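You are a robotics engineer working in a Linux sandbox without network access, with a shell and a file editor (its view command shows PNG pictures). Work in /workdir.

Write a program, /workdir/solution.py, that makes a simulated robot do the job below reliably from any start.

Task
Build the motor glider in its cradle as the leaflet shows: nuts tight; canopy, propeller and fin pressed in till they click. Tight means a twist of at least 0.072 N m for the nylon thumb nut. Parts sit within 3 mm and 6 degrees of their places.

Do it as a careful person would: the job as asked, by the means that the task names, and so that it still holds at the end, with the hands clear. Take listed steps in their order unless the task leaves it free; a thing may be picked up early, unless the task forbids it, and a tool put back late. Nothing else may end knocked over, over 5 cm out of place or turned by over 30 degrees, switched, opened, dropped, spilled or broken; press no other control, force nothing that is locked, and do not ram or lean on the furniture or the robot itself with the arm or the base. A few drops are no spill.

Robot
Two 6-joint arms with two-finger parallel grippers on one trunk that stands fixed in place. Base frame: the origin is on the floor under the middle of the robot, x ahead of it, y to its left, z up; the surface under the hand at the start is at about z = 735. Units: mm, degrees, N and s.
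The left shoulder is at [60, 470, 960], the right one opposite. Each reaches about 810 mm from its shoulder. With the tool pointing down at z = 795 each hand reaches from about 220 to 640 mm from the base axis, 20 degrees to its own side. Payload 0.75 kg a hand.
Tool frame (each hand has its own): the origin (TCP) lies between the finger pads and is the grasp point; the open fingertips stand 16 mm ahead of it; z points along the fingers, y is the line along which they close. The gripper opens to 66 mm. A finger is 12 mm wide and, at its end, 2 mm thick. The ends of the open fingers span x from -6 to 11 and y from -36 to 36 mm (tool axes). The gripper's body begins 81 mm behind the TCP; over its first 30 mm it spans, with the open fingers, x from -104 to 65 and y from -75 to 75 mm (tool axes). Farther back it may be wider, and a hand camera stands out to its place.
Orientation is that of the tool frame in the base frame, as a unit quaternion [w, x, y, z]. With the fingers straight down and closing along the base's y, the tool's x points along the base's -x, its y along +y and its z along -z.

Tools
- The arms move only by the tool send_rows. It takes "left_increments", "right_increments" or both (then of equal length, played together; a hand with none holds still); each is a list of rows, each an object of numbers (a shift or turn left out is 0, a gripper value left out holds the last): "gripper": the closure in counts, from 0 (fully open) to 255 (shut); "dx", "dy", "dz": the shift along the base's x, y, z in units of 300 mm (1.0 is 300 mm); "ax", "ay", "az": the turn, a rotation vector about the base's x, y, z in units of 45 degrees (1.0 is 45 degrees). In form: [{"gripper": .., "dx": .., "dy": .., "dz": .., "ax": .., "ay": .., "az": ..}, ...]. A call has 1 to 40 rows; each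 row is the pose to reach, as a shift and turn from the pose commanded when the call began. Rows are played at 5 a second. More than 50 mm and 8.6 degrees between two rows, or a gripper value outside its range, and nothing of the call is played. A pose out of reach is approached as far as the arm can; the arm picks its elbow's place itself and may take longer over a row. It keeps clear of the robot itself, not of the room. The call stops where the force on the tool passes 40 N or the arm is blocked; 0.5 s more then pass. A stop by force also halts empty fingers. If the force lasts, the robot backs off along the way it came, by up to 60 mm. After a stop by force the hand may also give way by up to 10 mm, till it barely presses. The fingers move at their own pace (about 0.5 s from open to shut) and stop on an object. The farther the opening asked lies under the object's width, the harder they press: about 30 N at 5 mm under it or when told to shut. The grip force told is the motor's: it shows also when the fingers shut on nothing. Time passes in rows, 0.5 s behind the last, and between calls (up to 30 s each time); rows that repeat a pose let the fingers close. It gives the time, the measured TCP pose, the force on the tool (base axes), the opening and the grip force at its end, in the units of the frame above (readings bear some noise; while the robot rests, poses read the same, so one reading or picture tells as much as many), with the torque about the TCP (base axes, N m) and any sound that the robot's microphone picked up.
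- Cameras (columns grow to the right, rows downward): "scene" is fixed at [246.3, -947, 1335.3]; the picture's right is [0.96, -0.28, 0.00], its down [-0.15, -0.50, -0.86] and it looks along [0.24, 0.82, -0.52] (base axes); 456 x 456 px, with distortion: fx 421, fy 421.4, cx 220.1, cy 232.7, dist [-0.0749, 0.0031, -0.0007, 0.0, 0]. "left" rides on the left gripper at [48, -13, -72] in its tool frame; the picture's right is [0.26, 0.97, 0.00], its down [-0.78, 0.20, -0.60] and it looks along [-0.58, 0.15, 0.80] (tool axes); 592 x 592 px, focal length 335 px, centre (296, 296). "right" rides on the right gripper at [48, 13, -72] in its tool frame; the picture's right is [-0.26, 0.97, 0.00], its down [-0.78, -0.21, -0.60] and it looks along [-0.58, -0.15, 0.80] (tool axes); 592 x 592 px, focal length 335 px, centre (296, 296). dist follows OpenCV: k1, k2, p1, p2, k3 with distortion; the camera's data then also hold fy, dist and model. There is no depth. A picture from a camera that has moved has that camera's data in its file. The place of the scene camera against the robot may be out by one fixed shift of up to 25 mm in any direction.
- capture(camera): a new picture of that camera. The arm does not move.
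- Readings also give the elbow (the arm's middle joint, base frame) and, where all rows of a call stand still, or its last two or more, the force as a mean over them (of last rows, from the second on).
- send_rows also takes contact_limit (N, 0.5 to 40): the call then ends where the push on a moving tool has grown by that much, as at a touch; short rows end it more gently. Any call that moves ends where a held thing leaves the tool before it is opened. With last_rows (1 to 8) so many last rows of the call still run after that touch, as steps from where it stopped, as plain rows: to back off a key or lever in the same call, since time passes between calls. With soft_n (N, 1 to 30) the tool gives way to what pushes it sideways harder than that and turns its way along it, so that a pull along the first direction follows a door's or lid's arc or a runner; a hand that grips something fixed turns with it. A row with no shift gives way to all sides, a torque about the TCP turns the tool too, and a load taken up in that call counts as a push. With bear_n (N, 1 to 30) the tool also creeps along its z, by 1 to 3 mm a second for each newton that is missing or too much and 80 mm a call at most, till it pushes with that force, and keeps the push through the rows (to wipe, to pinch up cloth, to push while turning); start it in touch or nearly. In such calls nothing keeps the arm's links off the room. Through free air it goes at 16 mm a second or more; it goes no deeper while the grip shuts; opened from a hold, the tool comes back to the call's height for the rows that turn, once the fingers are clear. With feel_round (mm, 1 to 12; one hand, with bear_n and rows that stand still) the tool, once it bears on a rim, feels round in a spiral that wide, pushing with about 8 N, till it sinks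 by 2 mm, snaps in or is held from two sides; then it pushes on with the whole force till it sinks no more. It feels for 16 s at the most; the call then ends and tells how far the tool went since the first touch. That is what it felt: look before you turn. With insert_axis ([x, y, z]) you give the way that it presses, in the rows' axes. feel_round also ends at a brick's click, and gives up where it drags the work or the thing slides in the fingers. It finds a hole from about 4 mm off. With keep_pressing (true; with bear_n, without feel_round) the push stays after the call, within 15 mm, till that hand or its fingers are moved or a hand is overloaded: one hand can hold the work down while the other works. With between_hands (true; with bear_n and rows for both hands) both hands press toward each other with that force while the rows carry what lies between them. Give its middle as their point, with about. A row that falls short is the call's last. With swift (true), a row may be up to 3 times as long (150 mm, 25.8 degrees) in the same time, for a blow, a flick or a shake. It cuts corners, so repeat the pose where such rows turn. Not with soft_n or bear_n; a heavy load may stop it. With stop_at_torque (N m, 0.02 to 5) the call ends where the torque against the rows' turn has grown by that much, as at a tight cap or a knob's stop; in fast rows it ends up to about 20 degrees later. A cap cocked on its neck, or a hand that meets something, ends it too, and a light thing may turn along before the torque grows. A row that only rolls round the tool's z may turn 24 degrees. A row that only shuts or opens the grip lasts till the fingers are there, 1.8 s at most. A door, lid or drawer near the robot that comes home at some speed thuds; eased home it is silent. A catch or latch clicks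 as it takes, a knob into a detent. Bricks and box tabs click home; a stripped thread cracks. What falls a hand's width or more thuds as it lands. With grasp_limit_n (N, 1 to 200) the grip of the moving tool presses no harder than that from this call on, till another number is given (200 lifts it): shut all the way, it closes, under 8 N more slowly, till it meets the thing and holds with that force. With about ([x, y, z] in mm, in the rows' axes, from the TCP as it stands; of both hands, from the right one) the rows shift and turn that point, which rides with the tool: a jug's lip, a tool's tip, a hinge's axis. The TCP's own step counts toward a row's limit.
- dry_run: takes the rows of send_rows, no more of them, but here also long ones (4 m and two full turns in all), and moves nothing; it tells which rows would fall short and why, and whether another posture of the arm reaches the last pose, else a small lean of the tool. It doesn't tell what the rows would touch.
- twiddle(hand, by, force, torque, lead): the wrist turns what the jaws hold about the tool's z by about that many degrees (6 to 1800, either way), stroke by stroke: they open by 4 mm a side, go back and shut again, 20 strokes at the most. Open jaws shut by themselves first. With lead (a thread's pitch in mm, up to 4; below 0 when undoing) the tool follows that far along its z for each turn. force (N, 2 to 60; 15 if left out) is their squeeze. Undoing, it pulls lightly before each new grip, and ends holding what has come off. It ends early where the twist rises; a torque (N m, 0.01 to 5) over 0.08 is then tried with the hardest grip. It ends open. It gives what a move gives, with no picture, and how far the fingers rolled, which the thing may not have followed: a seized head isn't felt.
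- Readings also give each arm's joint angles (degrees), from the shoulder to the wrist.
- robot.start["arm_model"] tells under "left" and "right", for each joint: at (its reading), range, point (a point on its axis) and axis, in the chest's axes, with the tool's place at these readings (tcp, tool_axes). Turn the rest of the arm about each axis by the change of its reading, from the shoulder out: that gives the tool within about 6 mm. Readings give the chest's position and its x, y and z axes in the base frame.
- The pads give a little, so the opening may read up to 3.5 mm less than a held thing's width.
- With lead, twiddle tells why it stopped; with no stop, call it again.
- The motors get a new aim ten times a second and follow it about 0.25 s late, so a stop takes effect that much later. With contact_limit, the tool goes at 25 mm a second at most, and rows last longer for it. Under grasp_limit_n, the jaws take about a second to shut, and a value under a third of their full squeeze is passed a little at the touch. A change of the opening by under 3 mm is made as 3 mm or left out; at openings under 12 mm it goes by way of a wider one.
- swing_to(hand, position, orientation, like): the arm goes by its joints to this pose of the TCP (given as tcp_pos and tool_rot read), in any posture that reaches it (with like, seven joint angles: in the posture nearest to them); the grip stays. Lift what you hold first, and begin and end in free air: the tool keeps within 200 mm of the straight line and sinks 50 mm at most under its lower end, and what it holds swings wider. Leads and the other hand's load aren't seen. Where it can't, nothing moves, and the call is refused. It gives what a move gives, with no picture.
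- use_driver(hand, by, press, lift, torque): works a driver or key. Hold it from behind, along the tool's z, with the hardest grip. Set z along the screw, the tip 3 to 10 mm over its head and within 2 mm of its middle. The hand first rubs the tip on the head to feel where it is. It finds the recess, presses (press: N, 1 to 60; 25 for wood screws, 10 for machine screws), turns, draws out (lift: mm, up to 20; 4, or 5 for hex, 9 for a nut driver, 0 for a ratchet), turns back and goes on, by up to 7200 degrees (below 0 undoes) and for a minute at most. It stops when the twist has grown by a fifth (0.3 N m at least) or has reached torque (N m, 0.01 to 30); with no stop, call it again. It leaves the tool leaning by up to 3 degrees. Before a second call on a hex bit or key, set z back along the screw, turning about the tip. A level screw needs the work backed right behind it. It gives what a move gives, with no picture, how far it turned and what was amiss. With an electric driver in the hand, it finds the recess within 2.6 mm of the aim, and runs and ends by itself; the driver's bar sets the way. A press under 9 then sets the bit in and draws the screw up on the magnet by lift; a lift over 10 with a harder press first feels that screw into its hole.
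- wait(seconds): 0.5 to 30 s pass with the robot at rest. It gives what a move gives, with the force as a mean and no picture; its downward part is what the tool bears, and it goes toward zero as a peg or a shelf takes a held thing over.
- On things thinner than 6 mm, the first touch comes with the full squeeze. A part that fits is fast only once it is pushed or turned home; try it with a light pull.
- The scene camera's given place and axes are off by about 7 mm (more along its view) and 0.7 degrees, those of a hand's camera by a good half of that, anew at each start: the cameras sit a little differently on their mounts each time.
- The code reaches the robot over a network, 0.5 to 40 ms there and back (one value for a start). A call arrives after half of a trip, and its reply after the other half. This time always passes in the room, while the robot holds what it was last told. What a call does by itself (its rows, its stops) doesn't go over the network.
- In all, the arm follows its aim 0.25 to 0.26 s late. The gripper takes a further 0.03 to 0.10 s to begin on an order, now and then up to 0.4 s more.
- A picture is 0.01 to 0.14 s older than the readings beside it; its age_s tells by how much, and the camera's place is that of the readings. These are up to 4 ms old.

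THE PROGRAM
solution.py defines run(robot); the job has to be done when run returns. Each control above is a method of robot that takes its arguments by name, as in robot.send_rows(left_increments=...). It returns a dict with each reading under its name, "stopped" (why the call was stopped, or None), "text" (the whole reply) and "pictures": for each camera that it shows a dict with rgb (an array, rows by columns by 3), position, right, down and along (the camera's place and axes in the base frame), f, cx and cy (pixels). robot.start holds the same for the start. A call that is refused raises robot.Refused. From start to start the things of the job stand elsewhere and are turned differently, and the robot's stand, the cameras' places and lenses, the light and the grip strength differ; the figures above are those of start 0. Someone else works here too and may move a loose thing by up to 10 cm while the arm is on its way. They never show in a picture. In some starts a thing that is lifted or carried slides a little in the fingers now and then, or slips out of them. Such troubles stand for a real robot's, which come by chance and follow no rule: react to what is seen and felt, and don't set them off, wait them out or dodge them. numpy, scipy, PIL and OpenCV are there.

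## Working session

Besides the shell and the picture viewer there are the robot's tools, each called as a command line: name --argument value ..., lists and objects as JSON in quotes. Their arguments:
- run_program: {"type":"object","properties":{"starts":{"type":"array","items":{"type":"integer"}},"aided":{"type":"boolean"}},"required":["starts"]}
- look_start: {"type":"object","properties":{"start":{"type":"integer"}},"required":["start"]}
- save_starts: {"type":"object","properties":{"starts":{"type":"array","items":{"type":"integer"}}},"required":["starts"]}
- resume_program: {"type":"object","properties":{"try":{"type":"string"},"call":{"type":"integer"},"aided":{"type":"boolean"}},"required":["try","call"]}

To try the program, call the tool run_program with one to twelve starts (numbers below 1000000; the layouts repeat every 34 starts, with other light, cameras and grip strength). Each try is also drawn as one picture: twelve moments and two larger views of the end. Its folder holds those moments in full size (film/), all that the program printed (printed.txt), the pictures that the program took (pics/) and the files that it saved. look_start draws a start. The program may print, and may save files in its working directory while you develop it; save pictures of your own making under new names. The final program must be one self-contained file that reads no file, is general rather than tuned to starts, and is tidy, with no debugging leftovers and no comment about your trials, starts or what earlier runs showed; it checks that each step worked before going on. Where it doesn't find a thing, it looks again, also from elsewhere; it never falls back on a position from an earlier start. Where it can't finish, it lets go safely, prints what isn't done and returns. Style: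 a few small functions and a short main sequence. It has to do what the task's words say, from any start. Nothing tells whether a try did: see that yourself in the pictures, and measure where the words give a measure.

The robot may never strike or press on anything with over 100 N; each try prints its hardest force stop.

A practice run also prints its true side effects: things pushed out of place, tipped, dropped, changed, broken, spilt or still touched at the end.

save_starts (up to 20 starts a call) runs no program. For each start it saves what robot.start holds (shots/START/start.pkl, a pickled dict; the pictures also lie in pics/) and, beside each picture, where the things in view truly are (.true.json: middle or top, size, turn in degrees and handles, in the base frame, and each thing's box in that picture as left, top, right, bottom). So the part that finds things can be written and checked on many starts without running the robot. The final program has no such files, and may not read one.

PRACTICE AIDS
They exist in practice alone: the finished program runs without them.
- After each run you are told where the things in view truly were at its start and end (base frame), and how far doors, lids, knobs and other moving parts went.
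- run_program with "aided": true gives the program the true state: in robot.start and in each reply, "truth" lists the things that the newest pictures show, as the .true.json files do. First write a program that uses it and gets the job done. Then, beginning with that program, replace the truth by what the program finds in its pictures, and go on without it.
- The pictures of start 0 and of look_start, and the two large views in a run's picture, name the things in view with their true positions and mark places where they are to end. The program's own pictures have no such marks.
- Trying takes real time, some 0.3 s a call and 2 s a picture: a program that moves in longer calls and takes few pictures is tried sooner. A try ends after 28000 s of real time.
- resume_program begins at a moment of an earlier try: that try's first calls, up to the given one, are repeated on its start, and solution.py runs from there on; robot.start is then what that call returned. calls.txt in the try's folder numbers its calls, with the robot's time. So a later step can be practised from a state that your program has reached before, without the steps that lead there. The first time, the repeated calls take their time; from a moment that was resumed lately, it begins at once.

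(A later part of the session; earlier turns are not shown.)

```bash
cd /workdir; cat src/c_view.py src/d_arm.py
```

```text
from b_model import *  #DEV


# ---------------------------------------------------------------- pictures

def quality(fit):
    """The share of a fitted outline that lies on edges of the picture."""
    return fit[2] / (fit[3] + 10)


class Patch:
    """A patch of a picture, to be matched with silhouettes; what is hidden doesn't count against them."""

    def __init__(self, hull, hidden):
        margin = int(np.ptp(hull, axis=0).max() / 2) + 8
        self.corner, (width, height) = hull.min(0).astype(int) - margin, np.ptp(hull, axis=0).astype(int) + 2 * margin
        self.mask = np.zeros((height, width), 'u1')
        self.mask = self.drawn(hull)
        outside = np.pad(hidden, margin, constant_values=True)[self.corner[1] + margin:, self.corner[0] + margin:]
        self.open = ~outside[:height, :width] | self.mask
        self.centre = self.centre_of(self.mask)

    def drawn(self, pixels):
        hull = cv2.convexHull(np.clip((pixels - self.corner) * 8, -1e5, 1e5).round().astype('i4'))
        return cv2.fillConvexPoly(np.zeros(self.mask.shape, 'u1'), hull, 1, shift=3) > 0

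    def centre_of(self, mask):
        moments = cv2.moments(mask.view('u1'))
        return self.corner + np.array([moments['m10'], moments['m01']]) / max(moments['m00'], 1)

    def match(self, pixels):
        """How well the hull of some pixels covers the patch, the share of it that is in sight, and how far it lies off."""
        whole = self.drawn(pixels)
        seen = whole & self.open
        return np.sum(seen & self.mask) / np.sum(seen | self.mask), seen.sum() / max(whole.sum(), 1), self.centre_of(seen) - self.centre


class View:
    """A picture with the pose of its camera and the things that may hide others in it."""

    def __init__(self, picture, camera):
        self.rgb = cv2.GaussianBlur(picture['rgb'].astype('f4'), (0, 0), 0.7)
        self.focal, self.centre = picture['f'], np.array([picture['cx'], picture['cy']]) - 0.5
        self.size = self.rgb.shape[0]
        self.camera, self.hand = camera, None

    @staticmethod
    def planned(camera):
        """A blank view, to work out what a hand's camera would see."""
        return View(dict(rgb=np.zeros((592, 1, 3)), f=335, cx=296, cy=296), camera)

    def project(self, points):
        local = apply(inv(self.camera), points)
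        return local[..., :2] / np.maximum(local[..., 2:], 1.0) * self.focal + self.centre

    def rays(self, pixels):
        return unit(np.c_[(pixels - self.centre) / self.focal, np.ones(len(pixels))]) @ self.camera[:3, :3].T

    def on_level(self, pixels, height):
        rays = self.rays(np.atleast_2d(pixels))
        return self.camera[:3, 3] + rays * ((height - self.camera[2, 3]) / np.minimum(rays[:, 2:], -1e-3))

    def inside(self, pixels, margin):
        return np.all((pixels > margin) & (pixels < self.size - 1 - margin), -1)

    def colours(self, pixels):
        return cv2.remap(self.rgb, pixels.astype('f4'), None, cv2.INTER_LINEAR, borderMode=cv2.BORDER_REPLICATE)

    def depths(self, pixels, shape, frame):
        """For each solid of the shape, how far away it is behind each pixel."""
        eye, rays = apply(inv(frame), self.camera[:3, 3]), self.rays(pixels) @ frame[:3, :3]
        return np.array([solid.hit(eye, rays) for solid in shape.solids])

    def across(self, points, tangents):
        """Pixels of edge points, and the unit steps in the picture that lead outward across the edge."""
        pixels = self.project(points)
        along = unit(self.project(points + 0.1 * tangents) - pixels)
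        return pixels, np.c_[-along[:, 1], along[:, 0]]

    def samples(self, shape, frame, others, spacing=4.0):
        """Points on the shape's edges that are in plain sight, in its own frame, with their tangents and tints."""
        eye, found = apply(inv(frame), self.camera[:3, 3]), [np.zeros((0, 11))]
        for index, item in enumerate(shape.solids + shape.marks):
            for a, b in item.outline(eye) if item.tint is not None else ():
                count = int(min(norm(np.subtract(*self.project(apply(frame, (a, b))))) / spacing + 0.6, 150))
                shares = (np.arange(count)[:, None] + 0.5) / max(count, 1)
                found.append(np.c_[a + shares * (b - a), np.tile(np.r_[unit(b - a), item.tint, index, norm(b - a)], (count, 1))])
        found = np.vstack(found)
        found = found[self.inside(self.project(apply(frame, found[:, :3])), 4) & (apply(inv(self.camera) @ frame, found[:, :3])[:, 2] > 5)]
        pixels, outward = self.across(apply(frame, found[:, :3]), found[:, 3:6] @ frame[:3, :3].T)
        away, owner = norm(found[:, :3] - eye, axis=1), found[:, 9].astype(int)
        keep = self.depths(pixels, shape, frame).min(0) > away - 1.5
        beyond = self.depths(pixels + 2 * outward, shape, frame)
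        for index, solid in enumerate(shape.solids):
            alike = [i for i, other in enumerate(shape.solids) if other.tint == solid.tint or other.tint is None]
            keep &= (owner != index) | np.isinf(beyond[alike].min(0))
        for (other, place), side in itertools.product(others, (-3, 3)):
            keep &= self.depths(pixels + side * outward, other, place).min(0) > away - 0.5
        return found[keep, :3], found[keep, 3:6], found[keep, 6:9]

    def edges(self, pixels, outward, tints, reach):
        """Along each outward step, where the best edge of the right tint lies (nan where there is none)."""
        steps, along = np.arange(-reach - 3, reach + 3.1, 0.5), outward[:, ::-1] * (1, -1)
        lines = pixels[:, None] + steps[:, None] * outward[:, None]
        colours = sum(self.colours(lines + side * along[:, None]) for side in (-1.2, 0, 1.2)) / 3
        logs = np.log(colours + 12)
        contrast = np.einsum('ijk,ik->ij', logs[:, 2:-10] - logs[:, 10:-2], tints)
        slope = norm(colours[:, 6:-4] - colours[:, 4:-6], axis=2)
        before, here, after = slope[:, :-2], slope[:, 1:-1], slope[:, 2:]
        offsets = steps[6:-6]
        score = np.where((here >= before) & (here > after) & (here > 4) & (contrast > 0.1), np.minimum(contrast, 0.7), 0)
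        score *= np.exp(-(offsets / reach) ** 2)
        rows, best = np.arange(len(pixels)), score.argmax(1)
        before, here, after = before[rows, best], here[rows, best], after[rows, best]
        exact = offsets[best] + 0.25 * (after - before) / np.maximum(2 * here - before - after, 1e-6)
        return np.where(score[rows, best] > 0, exact, np.nan)

    def contrasts(self, shape, frame, shifts):
        """How well the shape's outline stands out with the shape shifted along its own axes by each of these."""
        points, tangents, tints = self.samples(shape, frame, ())
        if len(points) < 6:
            return np.zeros(len(shifts))
        _, outward = self.across(apply(frame, points), tangents @ frame[:3, :3].T)
        pixels = self.project(apply(frame, points + shifts[:, None]))
        inner, outer = [np.log(self.colours(pixels + side * outward) + 12) for side in (-4, 4)]
        return np.clip(np.sum((inner - outer) * tints, 2), 0, 0.5).mean(1)

    def fit(self, shape, frame, doubt, others=(), reaches=(8, 4, 2), about=None):
        """Moves a shape from a guessed pose until its edges lie on the picture's.

        doubt is the guess's covariance for a step about the given point. Returns the pose, its covariance, the number
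        of edge points that agree and the number that should be in sight.
        """
        about, guess = frame[:3, 3] if about is None else about, frame
        prior = weight = inv(doubt)
        agree = np.zeros(0, bool)
        for reach in reaches:
            points, tangents, tints = self.samples(shape, frame, others)
            if len(points) < 6:
                return guess, doubt, 0, len(points)
            pixels, outward = self.across(apply(frame, points), tangents @ frame[:3, :3].T)
            offsets = self.edges(pixels, outward, tints, reach)
            seen = np.isfinite(offsets)
            targets = pixels + outward * np.nan_to_num(offsets)[:, None]
            for scale in np.maximum(reach * np.array([1, 0.5, 0.35, 0.25]), 0.6):
                world, done = apply(frame, points), between(guess, frame, about)
                pixels, local = self.project(world), apply(inv(self.camera), world)
                miss = np.sum((pixels - targets) * outward, 1)
                pull = np.c_[outward, -np.sum(outward * local[:, :2], 1) / local[:, 2]] * self.focal / local[:, 2:] @ self.camera[:3, :3].T
                slopes = np.c_[pull, np.radians(np.cross(world - about - done[:3], pull))]
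                trust = seen / (1 + (miss / scale) ** 2) ** 2 / max(reach / 2, 1) ** 2
                weight = slopes.T @ (slopes * trust[:, None]) + prior
                frame = moved(frame, -np.linalg.solve(weight, slopes.T @ (trust * miss) + prior @ done), about + done[:3])
            agree = seen & (np.abs(miss) < 1.2)
        return frame, inv(weight), int(agree.sum()), len(agree)

    def seek(self, shape, frames, shifts):
        """Of some poses, each shifted by each of some steps, the one at which the shape's outline stands out best."""
        scores = np.array([self.contrasts(shape, frame, shifts @ frame[:3, :3]) for frame in frames])
        best, shift = np.unravel_index(scores.argmax(), scores.shape)
        return moved(frames[best], shifts[shift])

    def cover(self, things):
        """The pixels behind which these things lie, with a margin."""
        coarse = np.argwhere(np.ones((self.size // 4,) * 2))[:, ::-1] * 4 + 1.5
        hit = np.any([np.isfinite(self.depths(coarse, *thing).min(0)) for thing in things], 0).reshape(self.size // 4, -1)
        return cv2.dilate(np.kron(hit, np.ones((4, 4), 'u1')), np.ones((5, 5), 'u1')) > 0

    def patches(self, shade, blocked, bridge):
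        """Outlines of compact patches in a map, bridging gaps that wide, each cut out at the level where its border is sharpest."""
        shade, found, kept = cv2.morphologyEx(np.where(blocked, 0, shade), cv2.MORPH_CLOSE, cv2.getStructuringElement(2, (bridge, bridge))), [], []
        slope = np.hypot(*np.gradient(shade)) * (cv2.dilate(blocked.astype('u1'), np.ones((3, 3), 'u1')) == 0)
        for level in np.arange(0.2, 2.2, 0.1):
            for border in cv2.findContours((shade > level).astype('u1'), cv2.RETR_LIST, cv2.CHAIN_APPROX_NONE)[0]:
                hull = cv2.convexHull(border)[:, 0].astype('f4')
                if -cv2.contourArea(border, True) > max(40, 0.6 * cv2.contourArea(hull)):
                    found.append((slope[border[:, 0, 1], border[:, 0, 0]].mean(), hull))
        for sharpness, hull in sorted(found, key=lambda entry: -entry[0]):
            if sharpness > 0.03 and all(cv2.intersectConvexConvex(hull, other)[0] < 0.6 * max(map(cv2.contourArea, (hull, other))) for other in kept):
                kept.append(hull)
        return kept

    def board_mask(self):
        red, green, blue = np.moveaxis(cv2.GaussianBlur(self.rgb, (0, 0), 1.0) + 2, 2, 0)
        return (blue > 1.25 * red) & (blue < 3.4 * red) & (green > 1.1 * red) & (blue > 1.08 * green) & (blue < 1.85 * green) & (blue > 40)

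    def grid_lines(self):
        """Pixels on the middle of the board's thin pale lines, and the lines' directions there."""
        mask = cv2.erode(self.board_mask().astype('u1'), np.ones((9, 9), 'u1')) > 0
        if mask.sum() < 500:
            return np.zeros((0, 2)), np.zeros((0, 2))
        smooth = cv2.GaussianBlur(np.log(self.rgb[..., 0] + self.rgb[..., 1] + 10), (0, 0), 1.2)
        dx, dy = cv2.Sobel(smooth, -1, 1, 0) / 8, cv2.Sobel(smooth, -1, 0, 1) / 8
        xx, xy, yy = [cv2.GaussianBlur(cv2.Sobel(a, -1, i, 1 - i) / 8, (0, 0), 0.6) for a, i in ((dx, 1), (dx, 0), (dy, 0))]
        strength = np.hypot((xx - yy) / 2, xy)
        crest = np.maximum(strength - (xx + yy) / 2, 0) * mask
        cos2, sin2, total = [cv2.GaussianBlur(a * crest, (0, 0), 3) for a in ((yy - xx) / 2, -xy, strength)]
        nx, ny = np.cos(np.arctan2(sin2, cos2) / 2), np.sin(np.arctan2(sin2, cos2) / 2)
        bend = xx * nx * nx + 2 * xy * nx * ny + yy * ny * ny
        shift = -(dx * nx + dy * ny) / np.minimum(bend, -1e-6)
        on = mask & (bend < -3.5 * np.median(np.abs(bend[mask]))) & (np.abs(shift) < 0.55) & (np.hypot(cos2, sin2) > 0.7 * total)
        _, labels, boxes, _ = cv2.connectedComponentsWithStats(cv2.dilate(on.astype('u1'), np.ones((3, 3), 'u1')))
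        on &= (np.hypot(boxes[:, 2], boxes[:, 3]) > 14)[labels]
        return np.argwhere(on)[:, ::-1] + shift[on][:, None] * np.c_[nx[on], ny[on]], np.c_[-ny[on], nx[on]]

    def find_board(self, landmarks, doubt, hand):
        """Corrects a camera pose that is far off by the outlines of the board and the big things on it.

        Returns the pose's covariance, or None where they don't fit.
        """
        sparse = np.argwhere(np.ones((self.size // 10,) * 2))[:, ::-1] * 10
        sparse = sparse[(self.rays(sparse)[:, 2] < -0.4) & (self.rgb[sparse[:, 1], sparse[:, 0]].max(1) > 60)]
        votes, spots = np.where(self.board_mask()[sparse[:, 1], sparse[:, 0]], 1, -0.5), self.on_level(sparse, 0)
        shifts, eye, tries = np.arange(-250, 251, 5), self.camera[:3, 3], []
        for turn in range(-12, 13, 4):
            turned_spots = (spots - eye) @ rot(turn * Z).T + eye
            on_x, on_y = [1.0 * (np.abs(turned_spots[:, i] + shifts[:, None]) < BOARD_HALF[i]) for i in (0, 1)]
            scores = on_x * votes @ on_y.T
            i, j = np.unravel_index(scores.argmax(), scores.shape)
            tries.append((scores[i, j], np.array([shifts[i], shifts[j], 0, 0, 0, turn])))
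        fits, step = [], max(tries, key=lambda entry: entry[0])[1]
        below = apply(inv(moved(self.camera, step)), np.r_[eye[:2] + step[:2], 0])
        for tilt in ((0, 0), (3, 3), (3, -3), (-3, 3), (-3, -3)):
            camera = moved(self.camera, step)
            camera = moved(camera, np.r_[0, 0, 0, tilt, 0], apply(camera, below))
            frame, sure, agree, expected = self.fit(landmarks, self.camera @ inv(camera), doubt, [hand], (32, 20, 12, 6, 3, 2), eye)
            fits.append((agree, expected, frame, sure))
        agree, expected, frame, sure = max(fits, key=lambda entry: entry[0])
        self.camera = inv(frame) @ self.camera
        return 4 * sure + spread(1, 1, 1, 0.2, 0.2, 0.2) if agree > max(150, 0.7 * expected) else None

    def fit_grid(self, doubt):
        """Refines the camera's pose from the grid; returns the weight of that measurement, or None if there is none."""
        pixels, directions = self.grid_lines()
        steep = self.rays(pixels)[:, 2] < -0.3
        pixels, directions, guess = pixels[steep], directions[steep], self.camera
        if len(pixels) < 100:
            return None
        planes = unit(np.cross(self.rays(pixels), self.rays(pixels + directions)))
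        axes = (np.abs(planes[:, 1]) < np.abs(planes[:, 0])).astype(int)
        straight = np.abs(planes[np.arange(len(axes)), axes]) < 0.12
        pixels, along = pixels[straight], np.eye(3)[axes[straight]]
< truncated lines 243-258 >
...------------------------------------------------ the arms

UPPER_ARM, FOREARM, HAND = np.array([59.55, 0.0, 300.0]), 300.0, 199.8
LOWEST, HIGHEST = np.array([-120, -90, 18, -150, 12, -166]), np.array([120, 66, 160, 150, 120, 166])
STICTION = np.array([0.23, 0.42, 0.3, 0.07, 0.07, 0.07])
STIFFNESS = np.radians([43, 265, 227, 78, 37, 10.4]) * 1000
SCATTER = spread(0.8, 0.8, 0.8, 0.25, 0.25, 0.25)


def tool_for(joints):
    """The tool's pose, from the shoulder."""
    upper = rot(joints[0] * Z) @ rot(joints[1] * Y)
    fore = upper @ rot(joints[2] * Y)
    hand = fore @ rot(joints[3] * Z) @ rot(joints[4] * Y) @ rot(joints[5] * Z)
    return pose(upper @ UPPER_ARM + FOREARM * fore[:, 2] + HAND * hand[:, 2], hand)


def joints_for(tools):
    """Joint angles for one or many tool poses; out of reach the arm is stretched toward them."""
    wrist = tools[..., :3, 3] - HAND * tools[..., :3, 2]
    (x, y, z), far, upper, crook = np.moveaxis(wrist, -1, 0), norm(wrist, axis=-1), norm(UPPER_ARM), np.arctan2(*UPPER_ARM[::2])
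    waist = np.arctan2(y, x)
    shoulder = np.arctan2(np.hypot(x, y), z) - np.arccos(np.clip((far ** 2 + upper ** 2 - FOREARM ** 2) / (2 * upper * far), -1, 1)) - crook
    elbow = np.arccos(np.clip((far ** 2 - upper ** 2 - FOREARM ** 2) / (2 * upper * FOREARM), -1, 1)) + crook
    (cw, cp), (sw, sp) = np.cos([waist, shoulder + elbow])[..., None], np.sin([waist, shoulder + elbow])[..., None]
    out, side, up = cw * tools[..., 0, :3] + sw * tools[..., 1, :3], cw * tools[..., 1, :3] - sw * tools[..., 0, :3], tools[..., 2, :3]
    down, along = cp * out - sp * up, sp * out + cp * up
    return np.degrees(np.stack([waist, shoulder, elbow, np.arctan2(side[..., 2], down[..., 2]), np.arccos(np.clip(along[..., 2], -1, 1)),
                                np.arctan2(along[..., 1], -along[..., 0])], -1))


def strain(joints, slack=0):
    """How awkward a posture is: it grows near the joints' ends and as the arm stretches, and is inf out of reach."""
    spare = np.minimum(joints - LOWEST, HIGHEST - joints).min(-1) + slack
    return np.where(spare > 0, 8 / (np.abs(spare) + 4) + (np.maximum(52 - joints[..., 2], 0) / 12) ** 2, np.inf)


def slopes(function, values, about=None):
    """How the pose that a function gives changes with each of its values."""
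    here = function(values)
    return np.array([between(here, function(values + step), about) for step in 0.01 * np.eye(len(values))]).T / 0.01


def subdivided(path, shift=32.0, turn=7.0):
    """A path of joint angles in steps that move the tool by no more than these."""
    result = []
    for start, end in zip(path, path[1:]):
        tools = [tool_for(joints) for joints in np.linspace(start, end, 7)]
        steps = np.array([between(a, b) for a, b in zip(tools, tools[1:])])
        count = 6 * max(norm(steps[:, :3], axis=1).max() / shift, norm(steps[:, 3:], axis=1).max() / turn)
        result += list(np.linspace(start, end, int(count) + 2)[1:])
    return np.array(result)


def as_rows(steps):
    return [dict(zip(('dx', 'dy', 'dz', 'ax', 'ay', 'az'), step)) for step in (np.array(steps) / (300, 300, 300, 45, 45, 45)).tolist()]


def camera_of(picture):
    return pose(picture['position'], np.array([picture['right'], picture['down'], picture['along']]).T)


class Arm:
    """One arm with its hand and camera. It learns how its readings differ from where the hand truly is."""

    def __init__(self, robot, side):
        self.robot, self.side = robot, side
        self.shoulder = np.add(robot.start['chest position'], robot.start['arm_model'][side]['point'][1])
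        self.rest = np.array([-8 if side == 'left' else 8, -8, 95, 0, 85, 0])
        self.errors = np.zeros(24)
        self.error_doubt = spread(40, 40, 8, 0.7, 0.7, 0.7, 0.7, 0.7, 0.7, 3, 3, 3, 1, 1, 1, 0.4, 0.4, 0.4, *np.sqrt(np.diag(SCATTER)))
        self.read(robot.start)
        self.mount = self.nominal_mount = inv(tool_for(self.joints)) @ pose(-self.shoulder) @ camera_of(robot.start['pictures'][side])
        self.mount_quality, self.looked_from, self.located = 0, self.joints, False
        self.load = self.hold = self.aim = self.mat_colour = None

    def read(self, reply):
        w, *axis = reply[self.side + '_tool_rot']
        turn = 2 * np.degrees(np.arctan2(norm(axis), w)) * unit(np.array(axis))
        self.joints = joints_for(pose(reply[self.side + '_tcp_pos'] - self.shoulder, turn))
        self.gap, self.squeeze = reply[self.side + '_finger_gap'], reply[self.side + '_grip_force']
        self.force, self.moment = np.array(reply[self.side + '_wrist_force']), np.array(reply[self.side + '_moment'])
        self.clicked = bool(re.search('snap|click', str(reply.get('heard'))))
        return reply

    def ends(self, errors):
        """What the errors put before and behind the chain of joints; the last six hold only near the present posture."""
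        tip = errors[12:18] + errors[18:]
        return pose(self.shoulder - (520, 0, 747) + errors[:3], errors[3:6]), pose(tip[:3], tip[3:])

    def tool_at(self, joints, errors=None):
        errors = self.errors if errors is None else errors
        base, tip = self.ends(errors)
        return base @ tool_for(joints + errors[6:12]) @ tip

    def joints_at(self, tools):
        base, tip = self.ends(self.errors)
        return joints_for(inv(base) @ tools @ inv(tip)) - self.errors[6:12]

    @property
    def tool(self):
        return self.tool_at(self.joints)

    @property
    def hand(self):
        return fingers(self.gap), self.tool

    @property
    def parked(self):
        return norm(self.joints - self.rest) < 6

    @property
    def board(self):
        """The board's pose in the robot's base frame."""
        return inv(self.ends(self.errors)[0] @ pose(-self.shoulder))

    def board_moved(self, shift, roughness=1.0):
        """Allows for a move of the board that is known only roughly."""
        levers = np.zeros((24, 3))
        levers[:2, :2], levers[:3, 2], levers[5, 2] = np.eye(2), np.radians(np.cross(Z, self.ends(self.errors)[0][:3, 3])), 1
        self.errors[:3] -= shift
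        self.error_doubt = self.error_doubt + levers @ spread(*roughness * np.array([20, 15, 3])) @ levers.T

    # ------------------------------------------------------------ seeing

    def capture(self):
        return self.robot.capture(camera=self.side)['pictures'][self.side]

    def camera_at(self, errors):
        return self.tool_at(self.joints, errors) @ self.mount

    def look(self, picture=None, landmarks=None):
        """Takes a picture, and improves the arm's calibration by what it shows of the board."""
        picture = picture or self.capture()
        kept = np.r_[np.ones(18), np.full(6, 0.97 * np.exp(-norm(self.joints - self.looked_from) / 40))]
        self.errors, self.error_doubt, self.looked_from = kept * self.errors, np.outer(kept, kept) * self.error_doubt, self.joints
        self.error_doubt[18:, 18:] += (1 - kept[-1] ** 2) * SCATTER
        view, change = View(picture, self.camera_at(self.errors)), slopes(self.camera_at, self.errors)
        doubt = change @ self.error_doubt @ change.T + SCATTER
        if landmarks and (np.diag(doubt)[:3].max() > 7 ** 2 or np.diag(doubt)[3:].max() > 1.5 ** 2):
            doubt = view.find_board(landmarks, doubt, (fingers(self.gap - 6), self.tool))
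        weight = view.fit_grid(doubt) if doubt is not None and self.mount_quality else None
        self.located = weight is not None
        if self.located:
            self.mat_colour = np.median(np.log(view.rgb[view.board_mask()] + 8), 0)
            self.calibrate(view.camera, inv(weight) + SCATTER / 100)
        view.camera, view.hand = self.camera_at(self.errors), self.hand
        return view

    def calibrate(self, camera, doubt):
        """Fits the errors to a pose that the camera is measured to have."""
        before = self.errors
        for _ in range(3):
            change = slopes(self.camera_at, self.errors)
            gain = self.error_doubt @ change.T @ inv(change @ self.error_doubt @ change.T + doubt)
            self.errors = before + gain @ (between(self.camera_at(self.errors), camera) + change @ (self.errors - before))
        self.error_doubt = self.error_doubt - gain @ change @ self.error_doubt
        self.error_doubt = (self.error_doubt + self.error_doubt.T) / 2

    def find_fingers(self, picture):
        """Measures where the camera sits on the hand, unless an earlier picture showed the fingers better."""
        view, shape, shifts, fits = View(picture, self.nominal_mount), fingers(self.gap), corners(*3 * [np.linspace(-9, 9, 13)]), []
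        scores = view.contrasts(shape, pose(), shifts)
        for _ in range(6):
            shift = shifts[scores.argmax()]
            scores[norm(shifts - shift, axis=1) < 3] = 0
            fits.append(view.fit(shape, pose(shift), spread(4, 4, 4, 0.4, 0.4, 0.4), reaches=(6, 4, 2)))
        best = max(fits, key=quality)
        note('fingers', best[2:], between(pose(), best[0]))  #DEV
        if quality(best) > max(0.8, self.mount_quality + 0.02):
            self.mount, self.mount_quality = inv(best[0]) @ self.nominal_mount, quality(best)

    # ------------------------------------------------------------ moving

    def holds(self):
        least = self.width / 4 if self.load.foam else self.width - 4.5
        return self.squeeze > 1 and least < self.gap < self.width + 3

    def rows(self, steps, gap=None, **options):
        """Sends shifts and turns from the pose last commanded, and gives the reason if the call was stopped."""
        rows = as_rows(steps)
        for row, opening in zip(rows, () if gap is None else np.broadcast_to(gap, len(rows))):
            row['gripper'] = int(np.clip((66.2 - opening) / 0.2612, 0, 255)) if opening else 255
        try:
            reply = self.read(self.robot.send_rows(**{self.side + '_increments': rows}, **options))
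        except self.robot.Refused as refusal:
            raise Trouble(str(refusal)) from None
        if self.aim is not None:
            self.aim = tool_for(self.joints) if reply['stopped'] else moved(self.aim, steps[-1])
        if self.load is not None and self.load.clicks and self.clicked:
            self.load.clicked = True
        return reply['stopped'] or ''

    def step(self, steps, gap=None, **options):
        """Plays rows to their end. Foam that gives in the grip is reported as lost; then the rest is sent again."""
        start = tool_for(self.joints) if self.aim is None else self.aim
        stopped = self.rows(steps, gap, **options)
        if 'left the tool' in stopped and (self.load is None or self.holds()):
            rest, row = np.array([between(tool_for(self.joints), moved(start, step)) for step in steps]), int(re.search(r'\d+', stopped)[0])
            done = min(range(max(row - 3, 1), row + 1), key=lambda index: norm(rest[index - 1]))
            if done < len(rest):
                self.step(rest[done:], gap)
        elif stopped and 'reach' not in stopped and 'short' not in stopped:
            raise Trouble(stopped)

    def send(self, aims, gap=None, touching=False):
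        """Sends joint angles. In free air the arm is taken to be where it was last sent; in touch its aim is kept track of."""
        start = tool_for(self.joints) if self.aim is None else self.aim
        self.aim = start if touching else None
        self.step([between(start, tool_for(aim)) for aim in aims], gap)

    def play(self, path, gap=None):
        """Goes through joint angles from where the arm is now, a little ahead of them to overcome friction."""
        lead = STICTION * np.tanh(np.diff(np.vstack([self.joints, path]), axis=0) / 0.1)
        self.send(np.vstack([path + lead, path[-1] + lead[-1], path[-1]]), gap)

    def follow(self, path, gap=None):
        """Goes along a path of any length through free air."""
        path = subdivided([self.joints, *path])
        while len(path):
            turns = [norm(rotvec(tool_for(joints) @ inv(tool_for(self.joints)))) for joints in path[:36]]
            count = int(np.sum(np.maximum.accumulate(turns) < 150))
            self.play(path[:count], gap)
            path = path[count:]
            path = subdivided([self.joints, *path], 40, 8) if len(path) else path

    def glide(self, goal, gap=None):
        """Goes to a tool pose near by on a straight line."""
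        start, change = self.tool, between(self.tool, goal)
        count = int(max(norm(change[:3]) / 10, norm(change[3:]) / 5)) + 1
        path = self.joints_at(np.array([moved(start, change * share) for share in np.linspace(0, 1, count + 1)[1:]]))
        path[:, 2] = np.maximum(path[:, 2], 17)
        self.play(path, gap)

    def close_in(self, goal, straight, way=Z, gap=None):
        """Backs off and comes to a pose, on a straight line for the last stretch.

        The joints always arrive from the same side, so friction shifts them alike each time and a repeat makes up for it.
        """
        axes = self.ends(self.errors)[0][:3, :3]
        step, way = (between(self.tool, goal).reshape(2, 3) @ axes).ravel(), way @ axes
        aside = rot(self.joints[0] * Z) @ (-9, 8, 14) + 8 * (way - way[2] * Z)
        clear, top = max(straight + step[:3] @ way, 0) * way, step + np.r_[straight * way + aside, 0, 0, 0]
        start = np.r_[clear, 0, 0, 0]
        count = int(max(norm((top - start)[:3]) / 20, norm(top[3:]) / 4)) + 2
        rows = [start] * (1 + int(norm(clear) / 10)) if clear.any() else []
        rows = [row * (index + 1) / len(rows) for index, row in enumerate(rows)] + [*np.linspace(start, top, count)[1:], top, top]
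        rows += [top - np.r_[share * aside, 0, 0, 0] for share in (0.3, 0.55, 0.8)]
        rows += [step + np.r_[height * way, 0, 0, 0] for height in np.linspace(straight, 0, int(straight / 3) + 2)]
        self.step(rows, gap)

    def miss(self, goal, point):
        """How far a point that rides with the tool is from its mark at the goal, and how far the tool is turned."""
        return between(goal, self.tool, point)

    def pushing(self, tool, force, point):
        """The joint angles to aim for so that the tool, if it is held up at a pose, pushes with a force at a point."""
        joints = self.joints_at(tool)
        return joints + np.degrees(slopes(self.tool_at, joints, point)[:3].T @ force) / STIFFNESS

    def push(self, goal, force, point, rows=4):
        start, end = self.joints if self.aim is None else joints_for(self.aim), self.pushing(goal, force, point)
        count = max(rows, len(subdivided([start, end], 25, 5)))
        self.send([*np.linspace(start, end, count + 1)[1:], end], touching=True)

    def relax(self):
        """Takes back whatever the arm aims beyond where it is."""
        if self.aim is not None:
            self.send(subdivided([joints_for(self.aim), self.joints], 15, 3))

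    def grip(self, gap, force=200):
        self.step([np.zeros(6)], gap, grasp_limit_n=force)
```

```bash
cd /workdir; cat src/e_kit.py src/f_plan.py
```

```text
from d_arm import *  #DEV


# ---------------------------------------------------------------- the parts and how to hold them

SKEWS = list(itertools.product((0, -15, 15, -30, 30), (0, -12, 12)))
# Ranges of the logarithms of red to green, of green and of blue to green, each less that of the board's mat.
WHITISH = (0.15, -0.7, -0.45), (0.55, 2, -0.1)
HUES = dict(battery=((0.1, -1.2, -3), (0.72, 2, -0.72)), receiver=((0, -3, -0.4), (0.5, -0.45, 0.04)), servo=((-1, -3, 0.06), (0.25, 0.3, 1)),
            canopy=((-0.2, -3, -0.09), (0.24, -0.55, 0.2)), fin=((0.75, -2, -0.45), (2, 0, 0)), nut=((0.54, -1.2, -1.05), (1.15, 0.3, -0.44)),
            propeller=WHITISH, tailplane=WHITISH, wing=WHITISH)


def askew(tools, swing, tilt):
    """Tool poses swung about the upright and tilted sideways; a loose part lines up with the fingers as they shut."""
    result = pose(turn=swing * Z) @ tools @ moved(pose(), (0, 0, 0, tilt, 0, 0), PINCH)
    result[..., :3, 3] += (tools - result)[..., :3, :] @ np.r_[PINCH, 1]
    return result


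def pinches(point, axis, width, leans, cost=0.0):
    """Tool poses in a part's frame that close along an axis on a point, each with the width held and a cost."""
    result = []
    for lean, across in itertools.product(leans, (axis, -axis)):
        along = rot(lean * axis) @ (X if axis[2] else -Z)
        turn = np.c_[np.cross(across, along), across, along]
        result.append((pose(point - turn @ PINCH, turn), width, cost))
    return result


def box_pinches(size, high):
    result = pinches(high * Z, X, size[0], range(-55, 56, 5)) + pinches(high * Z, Y, size[1], range(-55, 56, 5), 0.3)
    return result + [grip for axis, width in zip((X, Y, Z), size) for grip in pinches(size[2] / 2 * Z, axis, width, range(0, 360, 15), 1)]


def rests(shape):
    """The poses in which a shape lies on a level top at the origin, the upright one first."""
    planes, result = ConvexHull(shape.points).equations, []
    heights = -(planes[:, :3] @ shape.middle + planes[:, 3])
    for down in (-Z, X, -X, Y, -Y, Z):
        best = np.argmin(heights + 1000 * (planes[:, :3] @ down < 0.95))
        axis = np.cross(planes[best, :3], -Z)
        turn = rot(angle(planes[best, :3], -Z) * (unit(axis) if norm(axis) > 1e-6 else Y))
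        result.append(pose(heights[best] * Z - turn @ shape.middle, turn))
    return result


class Part:
    """A piece of the kit. Its seat is in the fuselage's frame; it goes in against its way, and over its depth.

    After that it may have a thread to go down. Twins are the turns that leave it looking the same. Foam gives under the fingers.
    """

    def __init__(self, name, shape, seat, depth, grips, twins=1, home=None, way=Z, thread=0, clicks=False, foam=False, squeeze=200, drops=False):
        self.name, self.shape, self.seat, self.depth, self.way, self.thread, self.clicks = name, shape, pose(seat), depth, way, thread, clicks
        self.grips, self.widths, self.costs = map(np.array, zip(*grips))
        self.twins = np.array([pose(turn=turn * Z) for turn in np.arange(twins) * 360 / twins])
        self.rests, self.cloud = rests(shape), shape.cloud(6)
        self.hue, self.vivid = HUES[name], name in ('battery', 'servo', 'nut')
        self.crown = np.array([0, -5, shape.high[2]])
        self.home, self.foam, self.squeeze, self.drops = home, foam, squeeze, drops
        self.frame, self.source, self.lost_at, self.clicked, self.done = home, home, None, False, False

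    def lose(self, place):
        self.frame, self.lost_at = None, place


def kit():
    """The parts in the leaflet's order."""
    leans = range(-55, 56, 5)
    battery, receiver = Shape([Solid(bevelled(16, 44, 20, 1.5), YELLOW)]), Shape([Solid(bevelled(14, 22, 20, 1.5), DARK)])
    parts = [Part('battery', battery, (0, 136, 54), 10, box_pinches((16, 44, 20), 15), 2),
             Part('receiver', receiver, (0, 96, 54), 10, box_pinches((14, 22, 20), 15), 2)]
    grips = pinches((0, 5, 15), X, 11, range(-55, 11, 5)) + pinches(15 * Z, Y, 22, leans) + box_pinches((11, 22, 20), 15)[92:]
    parts += [Part('servo', servo_shape(), (0, y, 54), 10, grips) for y in (-39, -71)]
    grips = [grip for y, z in ((0, 6), (-18, 6), (16, 6), (-34, 6), (28, 5), (8, 11), (-25, 11))
             for grip in pinches((0, y, z), X, 42, leans, abs(y) / 12 + (z - 6) / 3)]
    parts.append(Part('canopy', canopy_shape(), (0, 123.3, DECK), 16, grips, clicks=True))
    parts.append(Part('propeller', propeller_shape(), (0, 200, 56), 12, pinches((0, 17, -1), X, 26, range(-55, -14, 5)),
                      home=pose((2, 370, 21), 8.5 * Y), way=Y, clicks=True))
    grips = pinches(1.3 * Z, Y, 59.3, range(-15, 16, 5)) + pinches(2.4 * Z, Y, 59.3, range(-15, 16, 5), 1)
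    parts.append(Part('tailplane', tailplane_shape(), (0, -176, DECK), 4, grips, home=pose((20, -285, 10)), foam=True, drops=True))
    parts.append(Part('fin', fin_shape(), (0, -176, 53), 16, pinches((0, -3, 32), X, 5, leans), home=pose((100, -385, 0)),
                      clicks=True, foam=True))
    grips = [grip for lean in range(-10, 31, 5) for grip in pinches((0, -33, 3.4 + abs(lean - 9) / 14), X, 32, [lean])]
    parts.append(Part('wing', WING, (0, 28, 80), 20, grips, home=WING_HOME, foam=True, squeeze=7))
    grips = pinches(7.5 * Z, Y, 15.5, range(-135, 136, 5)) + pinches(6 * Z, Z, 12, range(0, 360, 15), 1)
    return parts + [Part('nut', nut_shape(), (0, y, 89), 7, grips, 24, thread=4) for y in STUDS]
from e_kit import *  #DEV


# ---------------------------------------------------------------- planning

Carry = collections.namedtuple('Carry', 'arm grip start take end last')


def room(things, points, slack=0.0):
    """The least room between some points and the things."""
    return min(shape.distance(apply(inv(frame), points), np.broadcast_to(slack, len(points))) for shape, frame in things)


def assembled(parts):
    """The fuselage with these parts in their seats."""
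    shapes = [FUSELAGE] + [part.shape.at(part.seat) for part in parts]
    return Shape([solid for shape in shapes for solid in shape.solids], [mark for shape in shapes for mark in shape.marks])


class Bench:
    """The arms and what is known of the things on the table."""

    def __init__(self, robot):
        self.robot, self.arms = robot, [Arm(robot, side) for side in ('left', 'right')]
        self.parts, self.glider, self.fuselage, self.board_home, self.upset = kit(), FUSELAGE, FUSELAGE_HOME, None, False

    def board_place(self):
        return np.mean([arm.board[:3, 3] for arm in self.arms], 0)

    def board_distance(self):
        return self.board_place()[0]

    def set_done(self, part, done):
        part.done = done
        self.glider = assembled([part for part in self.parts if part.done])

    def things(self, but=None):
        away = [but] + [arm.load for arm in self.arms]
        lying = [(part.shape, part.frame) for part in self.parts if part not in away and not part.done and part.frame is not None]
        return [(STANDS, pose()), (self.glider, self.fuselage)] + lying

    def obstacles(self, but=None):
        return [(GROUND, pose()), (BEAM, inv(self.arms[0].board))] + self.things(but)

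    def landmarks(self):
        """The big things by which the board is known."""
        shapes = [shape.at(frame) for shape, frame in self.things() if shape is self.glider or shape is WING]
        return Shape([solid for shape in shapes for solid in shape.solids], [MAT] + shapes[0].marks[:3])

    def opening(self, part, frame, hold, width):
        """How far the fingers can open round a part that lies at a frame without touching anything, or None."""
        things, tool = self.obstacles(part), frame @ hold
        for gap in np.minimum(width + np.array([1.5, 22, 14, 7]), 66):
            points, slack = hand_cloud(gap)
            free = all(room([thing], apply(tool, points), slack) > max(gap - width, 5) / 10 for thing in things)
            if gap < width + 2 and not free:
                break
            if gap > width + 2 and free and (part.foam or room([(part.shape, inv(hold))], points) > 2):
                return gap
        return None

    def hold_costs(self, part, frames, way=Z, skew=(0, 0)):
        """How awkward each grip is for each arm with the part at each frame; inf where it is out of reach."""
        tools = askew(np.asarray(frames)[:, None] @ part.grips, *skew)
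        leans = np.degrees(np.arccos(np.clip(-tools[..., 2, 2], -1, 1)))
        fair = leans < np.where(tools[..., 2, 0] > 0, 46, 56)
        costs = np.full((len(frames), len(self.arms), len(part.grips)), np.inf, 'f4')
        for index, arm in enumerate(self.arms):
            strains = [strain(arm.joints_at(pose(way * height) @ tools[fair])) for height in (0, part.depth + 8)]
            costs[:, index][fair] = (leans[fair] / 25) ** 2 + np.maximum(*strains)
        return costs + part.costs + norm(skew) / 3

    def spots(self, part, beyond):
        """Free places for putting a part down, that far from the board's middle line or more, and how crowded each is."""
        half = norm(part.shape.high - part.shape.low) / 2
        places = corners(np.arange(-145, 130, 15), [y for y in range(-420, 421, 30) if abs(y) >= beyond], [0])
        things = self.things(part) + [(assembled(self.parts), self.fuselage)]
        free = np.min([solid.distance(apply(inv(frame), places + lift * Z)) for shape, frame in things for solid in shape.solids
                       for lift in (8, 50, 90)], 0)
        free = np.minimum(np.minimum(free, 70), (BOARD_HALF - np.abs(places[:, :2])).min(1) + 8) - half
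        chosen = []
        for index in np.argsort(-free):
            if free[index] > 6 and all(norm(places[index] - places[other]) > 70 for other in chosen):
                chosen.append(index)
        return places[chosen], 25 / (free[chosen] + 10)

    def stops(self, part, rests, beyond=0):
        """Frames in which a part could be put down, and the costs of holding it there."""
        places, crowded = self.spots(part, beyond)
        frames = np.array([pose(place, turn * Z) @ rest for place in places for turn in range(0, 360, 30) for rest in rests]).reshape(-1, 4, 4)
        return frames, self.hold_costs(part, frames) + np.repeat(crowded, 12 * len(rests))[:, None, None]

    def chain(self, part, takes, goals, stops=None):
        """The cheapest way to one of the goals, with up to two stops: its cost and its first carry, or None.

        Takes are the ways to pick the part up, as (frame, skew) with the costs of each grip; those found blocked are struck out.
        """
        (starts, first), ends = takes, len(goals[0])
        frames, costs = goals if stops is None else map(np.concatenate, zip(goals, stops))
        free = functools.cache(lambda node, grip: self.opening(part, frames[node], part.grips[grip], part.widths[grip]))
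        while True:
            onward, stages = np.where(np.arange(len(frames)) < ends, 0, np.inf), []
            for _ in range(3):
                totals = costs + onward[:, None, None]
                stages.append((totals.argmin(0), costs + totals.min(0)))
                onward = np.minimum(onward, stages[-1][1].min((1, 2)) + 4)
            totals = first + totals.min(0)
            for start, arm, grip in zip(*np.unravel_index(np.argsort(totals, None)[:np.isfinite(totals).sum()], totals.shape)):
                frame, skew = starts[start]
                take = inv(frame) @ askew(frame @ part.grips[grip], *skew)
                if self.opening(part, frame, take, part.widths[grip]):
                    break
                first[start, :, grip] = np.inf
            else:
                return None
            node = stages.pop()[0][arm, grip]
            carry, needs = Carry(self.arms[arm], grip, frame, take, frames[node], node < ends), [(node, grip)]
            while node >= ends:
                targets, finish = stages.pop()
                hold = np.unravel_index(finish[node].argmin(), finish[node].shape)
                needs += [(node, hold[1]), (targets[hold], hold[1])]
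                node = targets[hold]
            blocked = [need for need in needs if not free(*need)]
            if not blocked:
                return totals[start, arm, grip], carry
            for node, grip in blocked:
                costs[node, :, grip] = np.inf

    def takes(self, part, skews=SKEWS):
        frames = part.frame @ part.twins
        return [(frame, skew) for skew in skews for frame in frames], np.concatenate([self.hold_costs(part, frames, Z, skew) for skew in skews])

    def seats(self, part):
        frames = self.fuselage @ part.seat @ part.twins
        return frames, 2 * self.hold_costs(part, frames, part.way)

    def plan(self, part, aside=False):
        """The next carry toward a part's seat or to a place aside, by way of free places where that is much easier, or None."""
        takes, goals = self.takes(part), self.stops(part, part.rests[:1], 270) if aside else self.seats(part)
        best = self.chain(part, takes, goals)
        for rests, fair in ((part.rests[:1], 8), (part.rests[:3], 1000)):
            if best is None or (best[0] > fair and part.home is None):
                best = self.chain(part, takes, goals, self.stops(part, rests))

    def stays_in_reach(self, part):
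        """Whether a part will still be easy to take when the parts before it have been built in."""
        glider, self.glider = self.glider, assembled(self.parts[:self.parts.index(part)])
        best = self.chain(part, self.takes(part, SKEWS[:1]), self.seats(part))
        self.glider = glider
        return best is not None and best[0] < 9

    def route(self, arm, goal, gap):
        """Joint angles that lead to the goal's, over whatever is in the way."""
        points = np.r_[hand_cloud(gap)[0][::4], np.zeros((0, 3)) if arm.load is None else apply(arm.hold, arm.load.cloud)]

        def clearance(joints):
            return room(self.obstacles(), apply(arm.tool_at(joints), points))

        needed = min(20, clearance(arm.joints) - 1, clearance(goal) - 1)
        for lift in (0, 4, 8, 14, 22, 32):
            up = np.array([0, -lift, 0, 0, 0, 0])
            path = [arm.joints + up, goal + up, goal] if lift else [goal]
            over = subdivided([arm.joints + up, goal + up], 15, 6)
            if all(clearance(joints) > (20 if lift else needed) for joints in over):
                break
        return path

    def travel(self, arm, goal, gap=None):
        """Takes a hand to a pose in free air; the other hand makes way first."""
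        other = self.arms[arm is self.arms[0]]
        if other.aim is None and min(norm((other.tool - tool)[:2, 3]) for tool in np.linspace(arm.tool, goal, 6)) < 400:
            self.park(other)
        joints = np.clip(arm.joints_at(goal), LOWEST - 4, HIGHEST + 4)
        arm.follow(self.route(arm, joints, arm.gap if gap is None else max(gap, arm.gap)), gap)

    def park(self, arm):
        if not arm.parked:
            arm.follow(self.route(arm, arm.rest, 66), 66 if arm.load is None else None)
```

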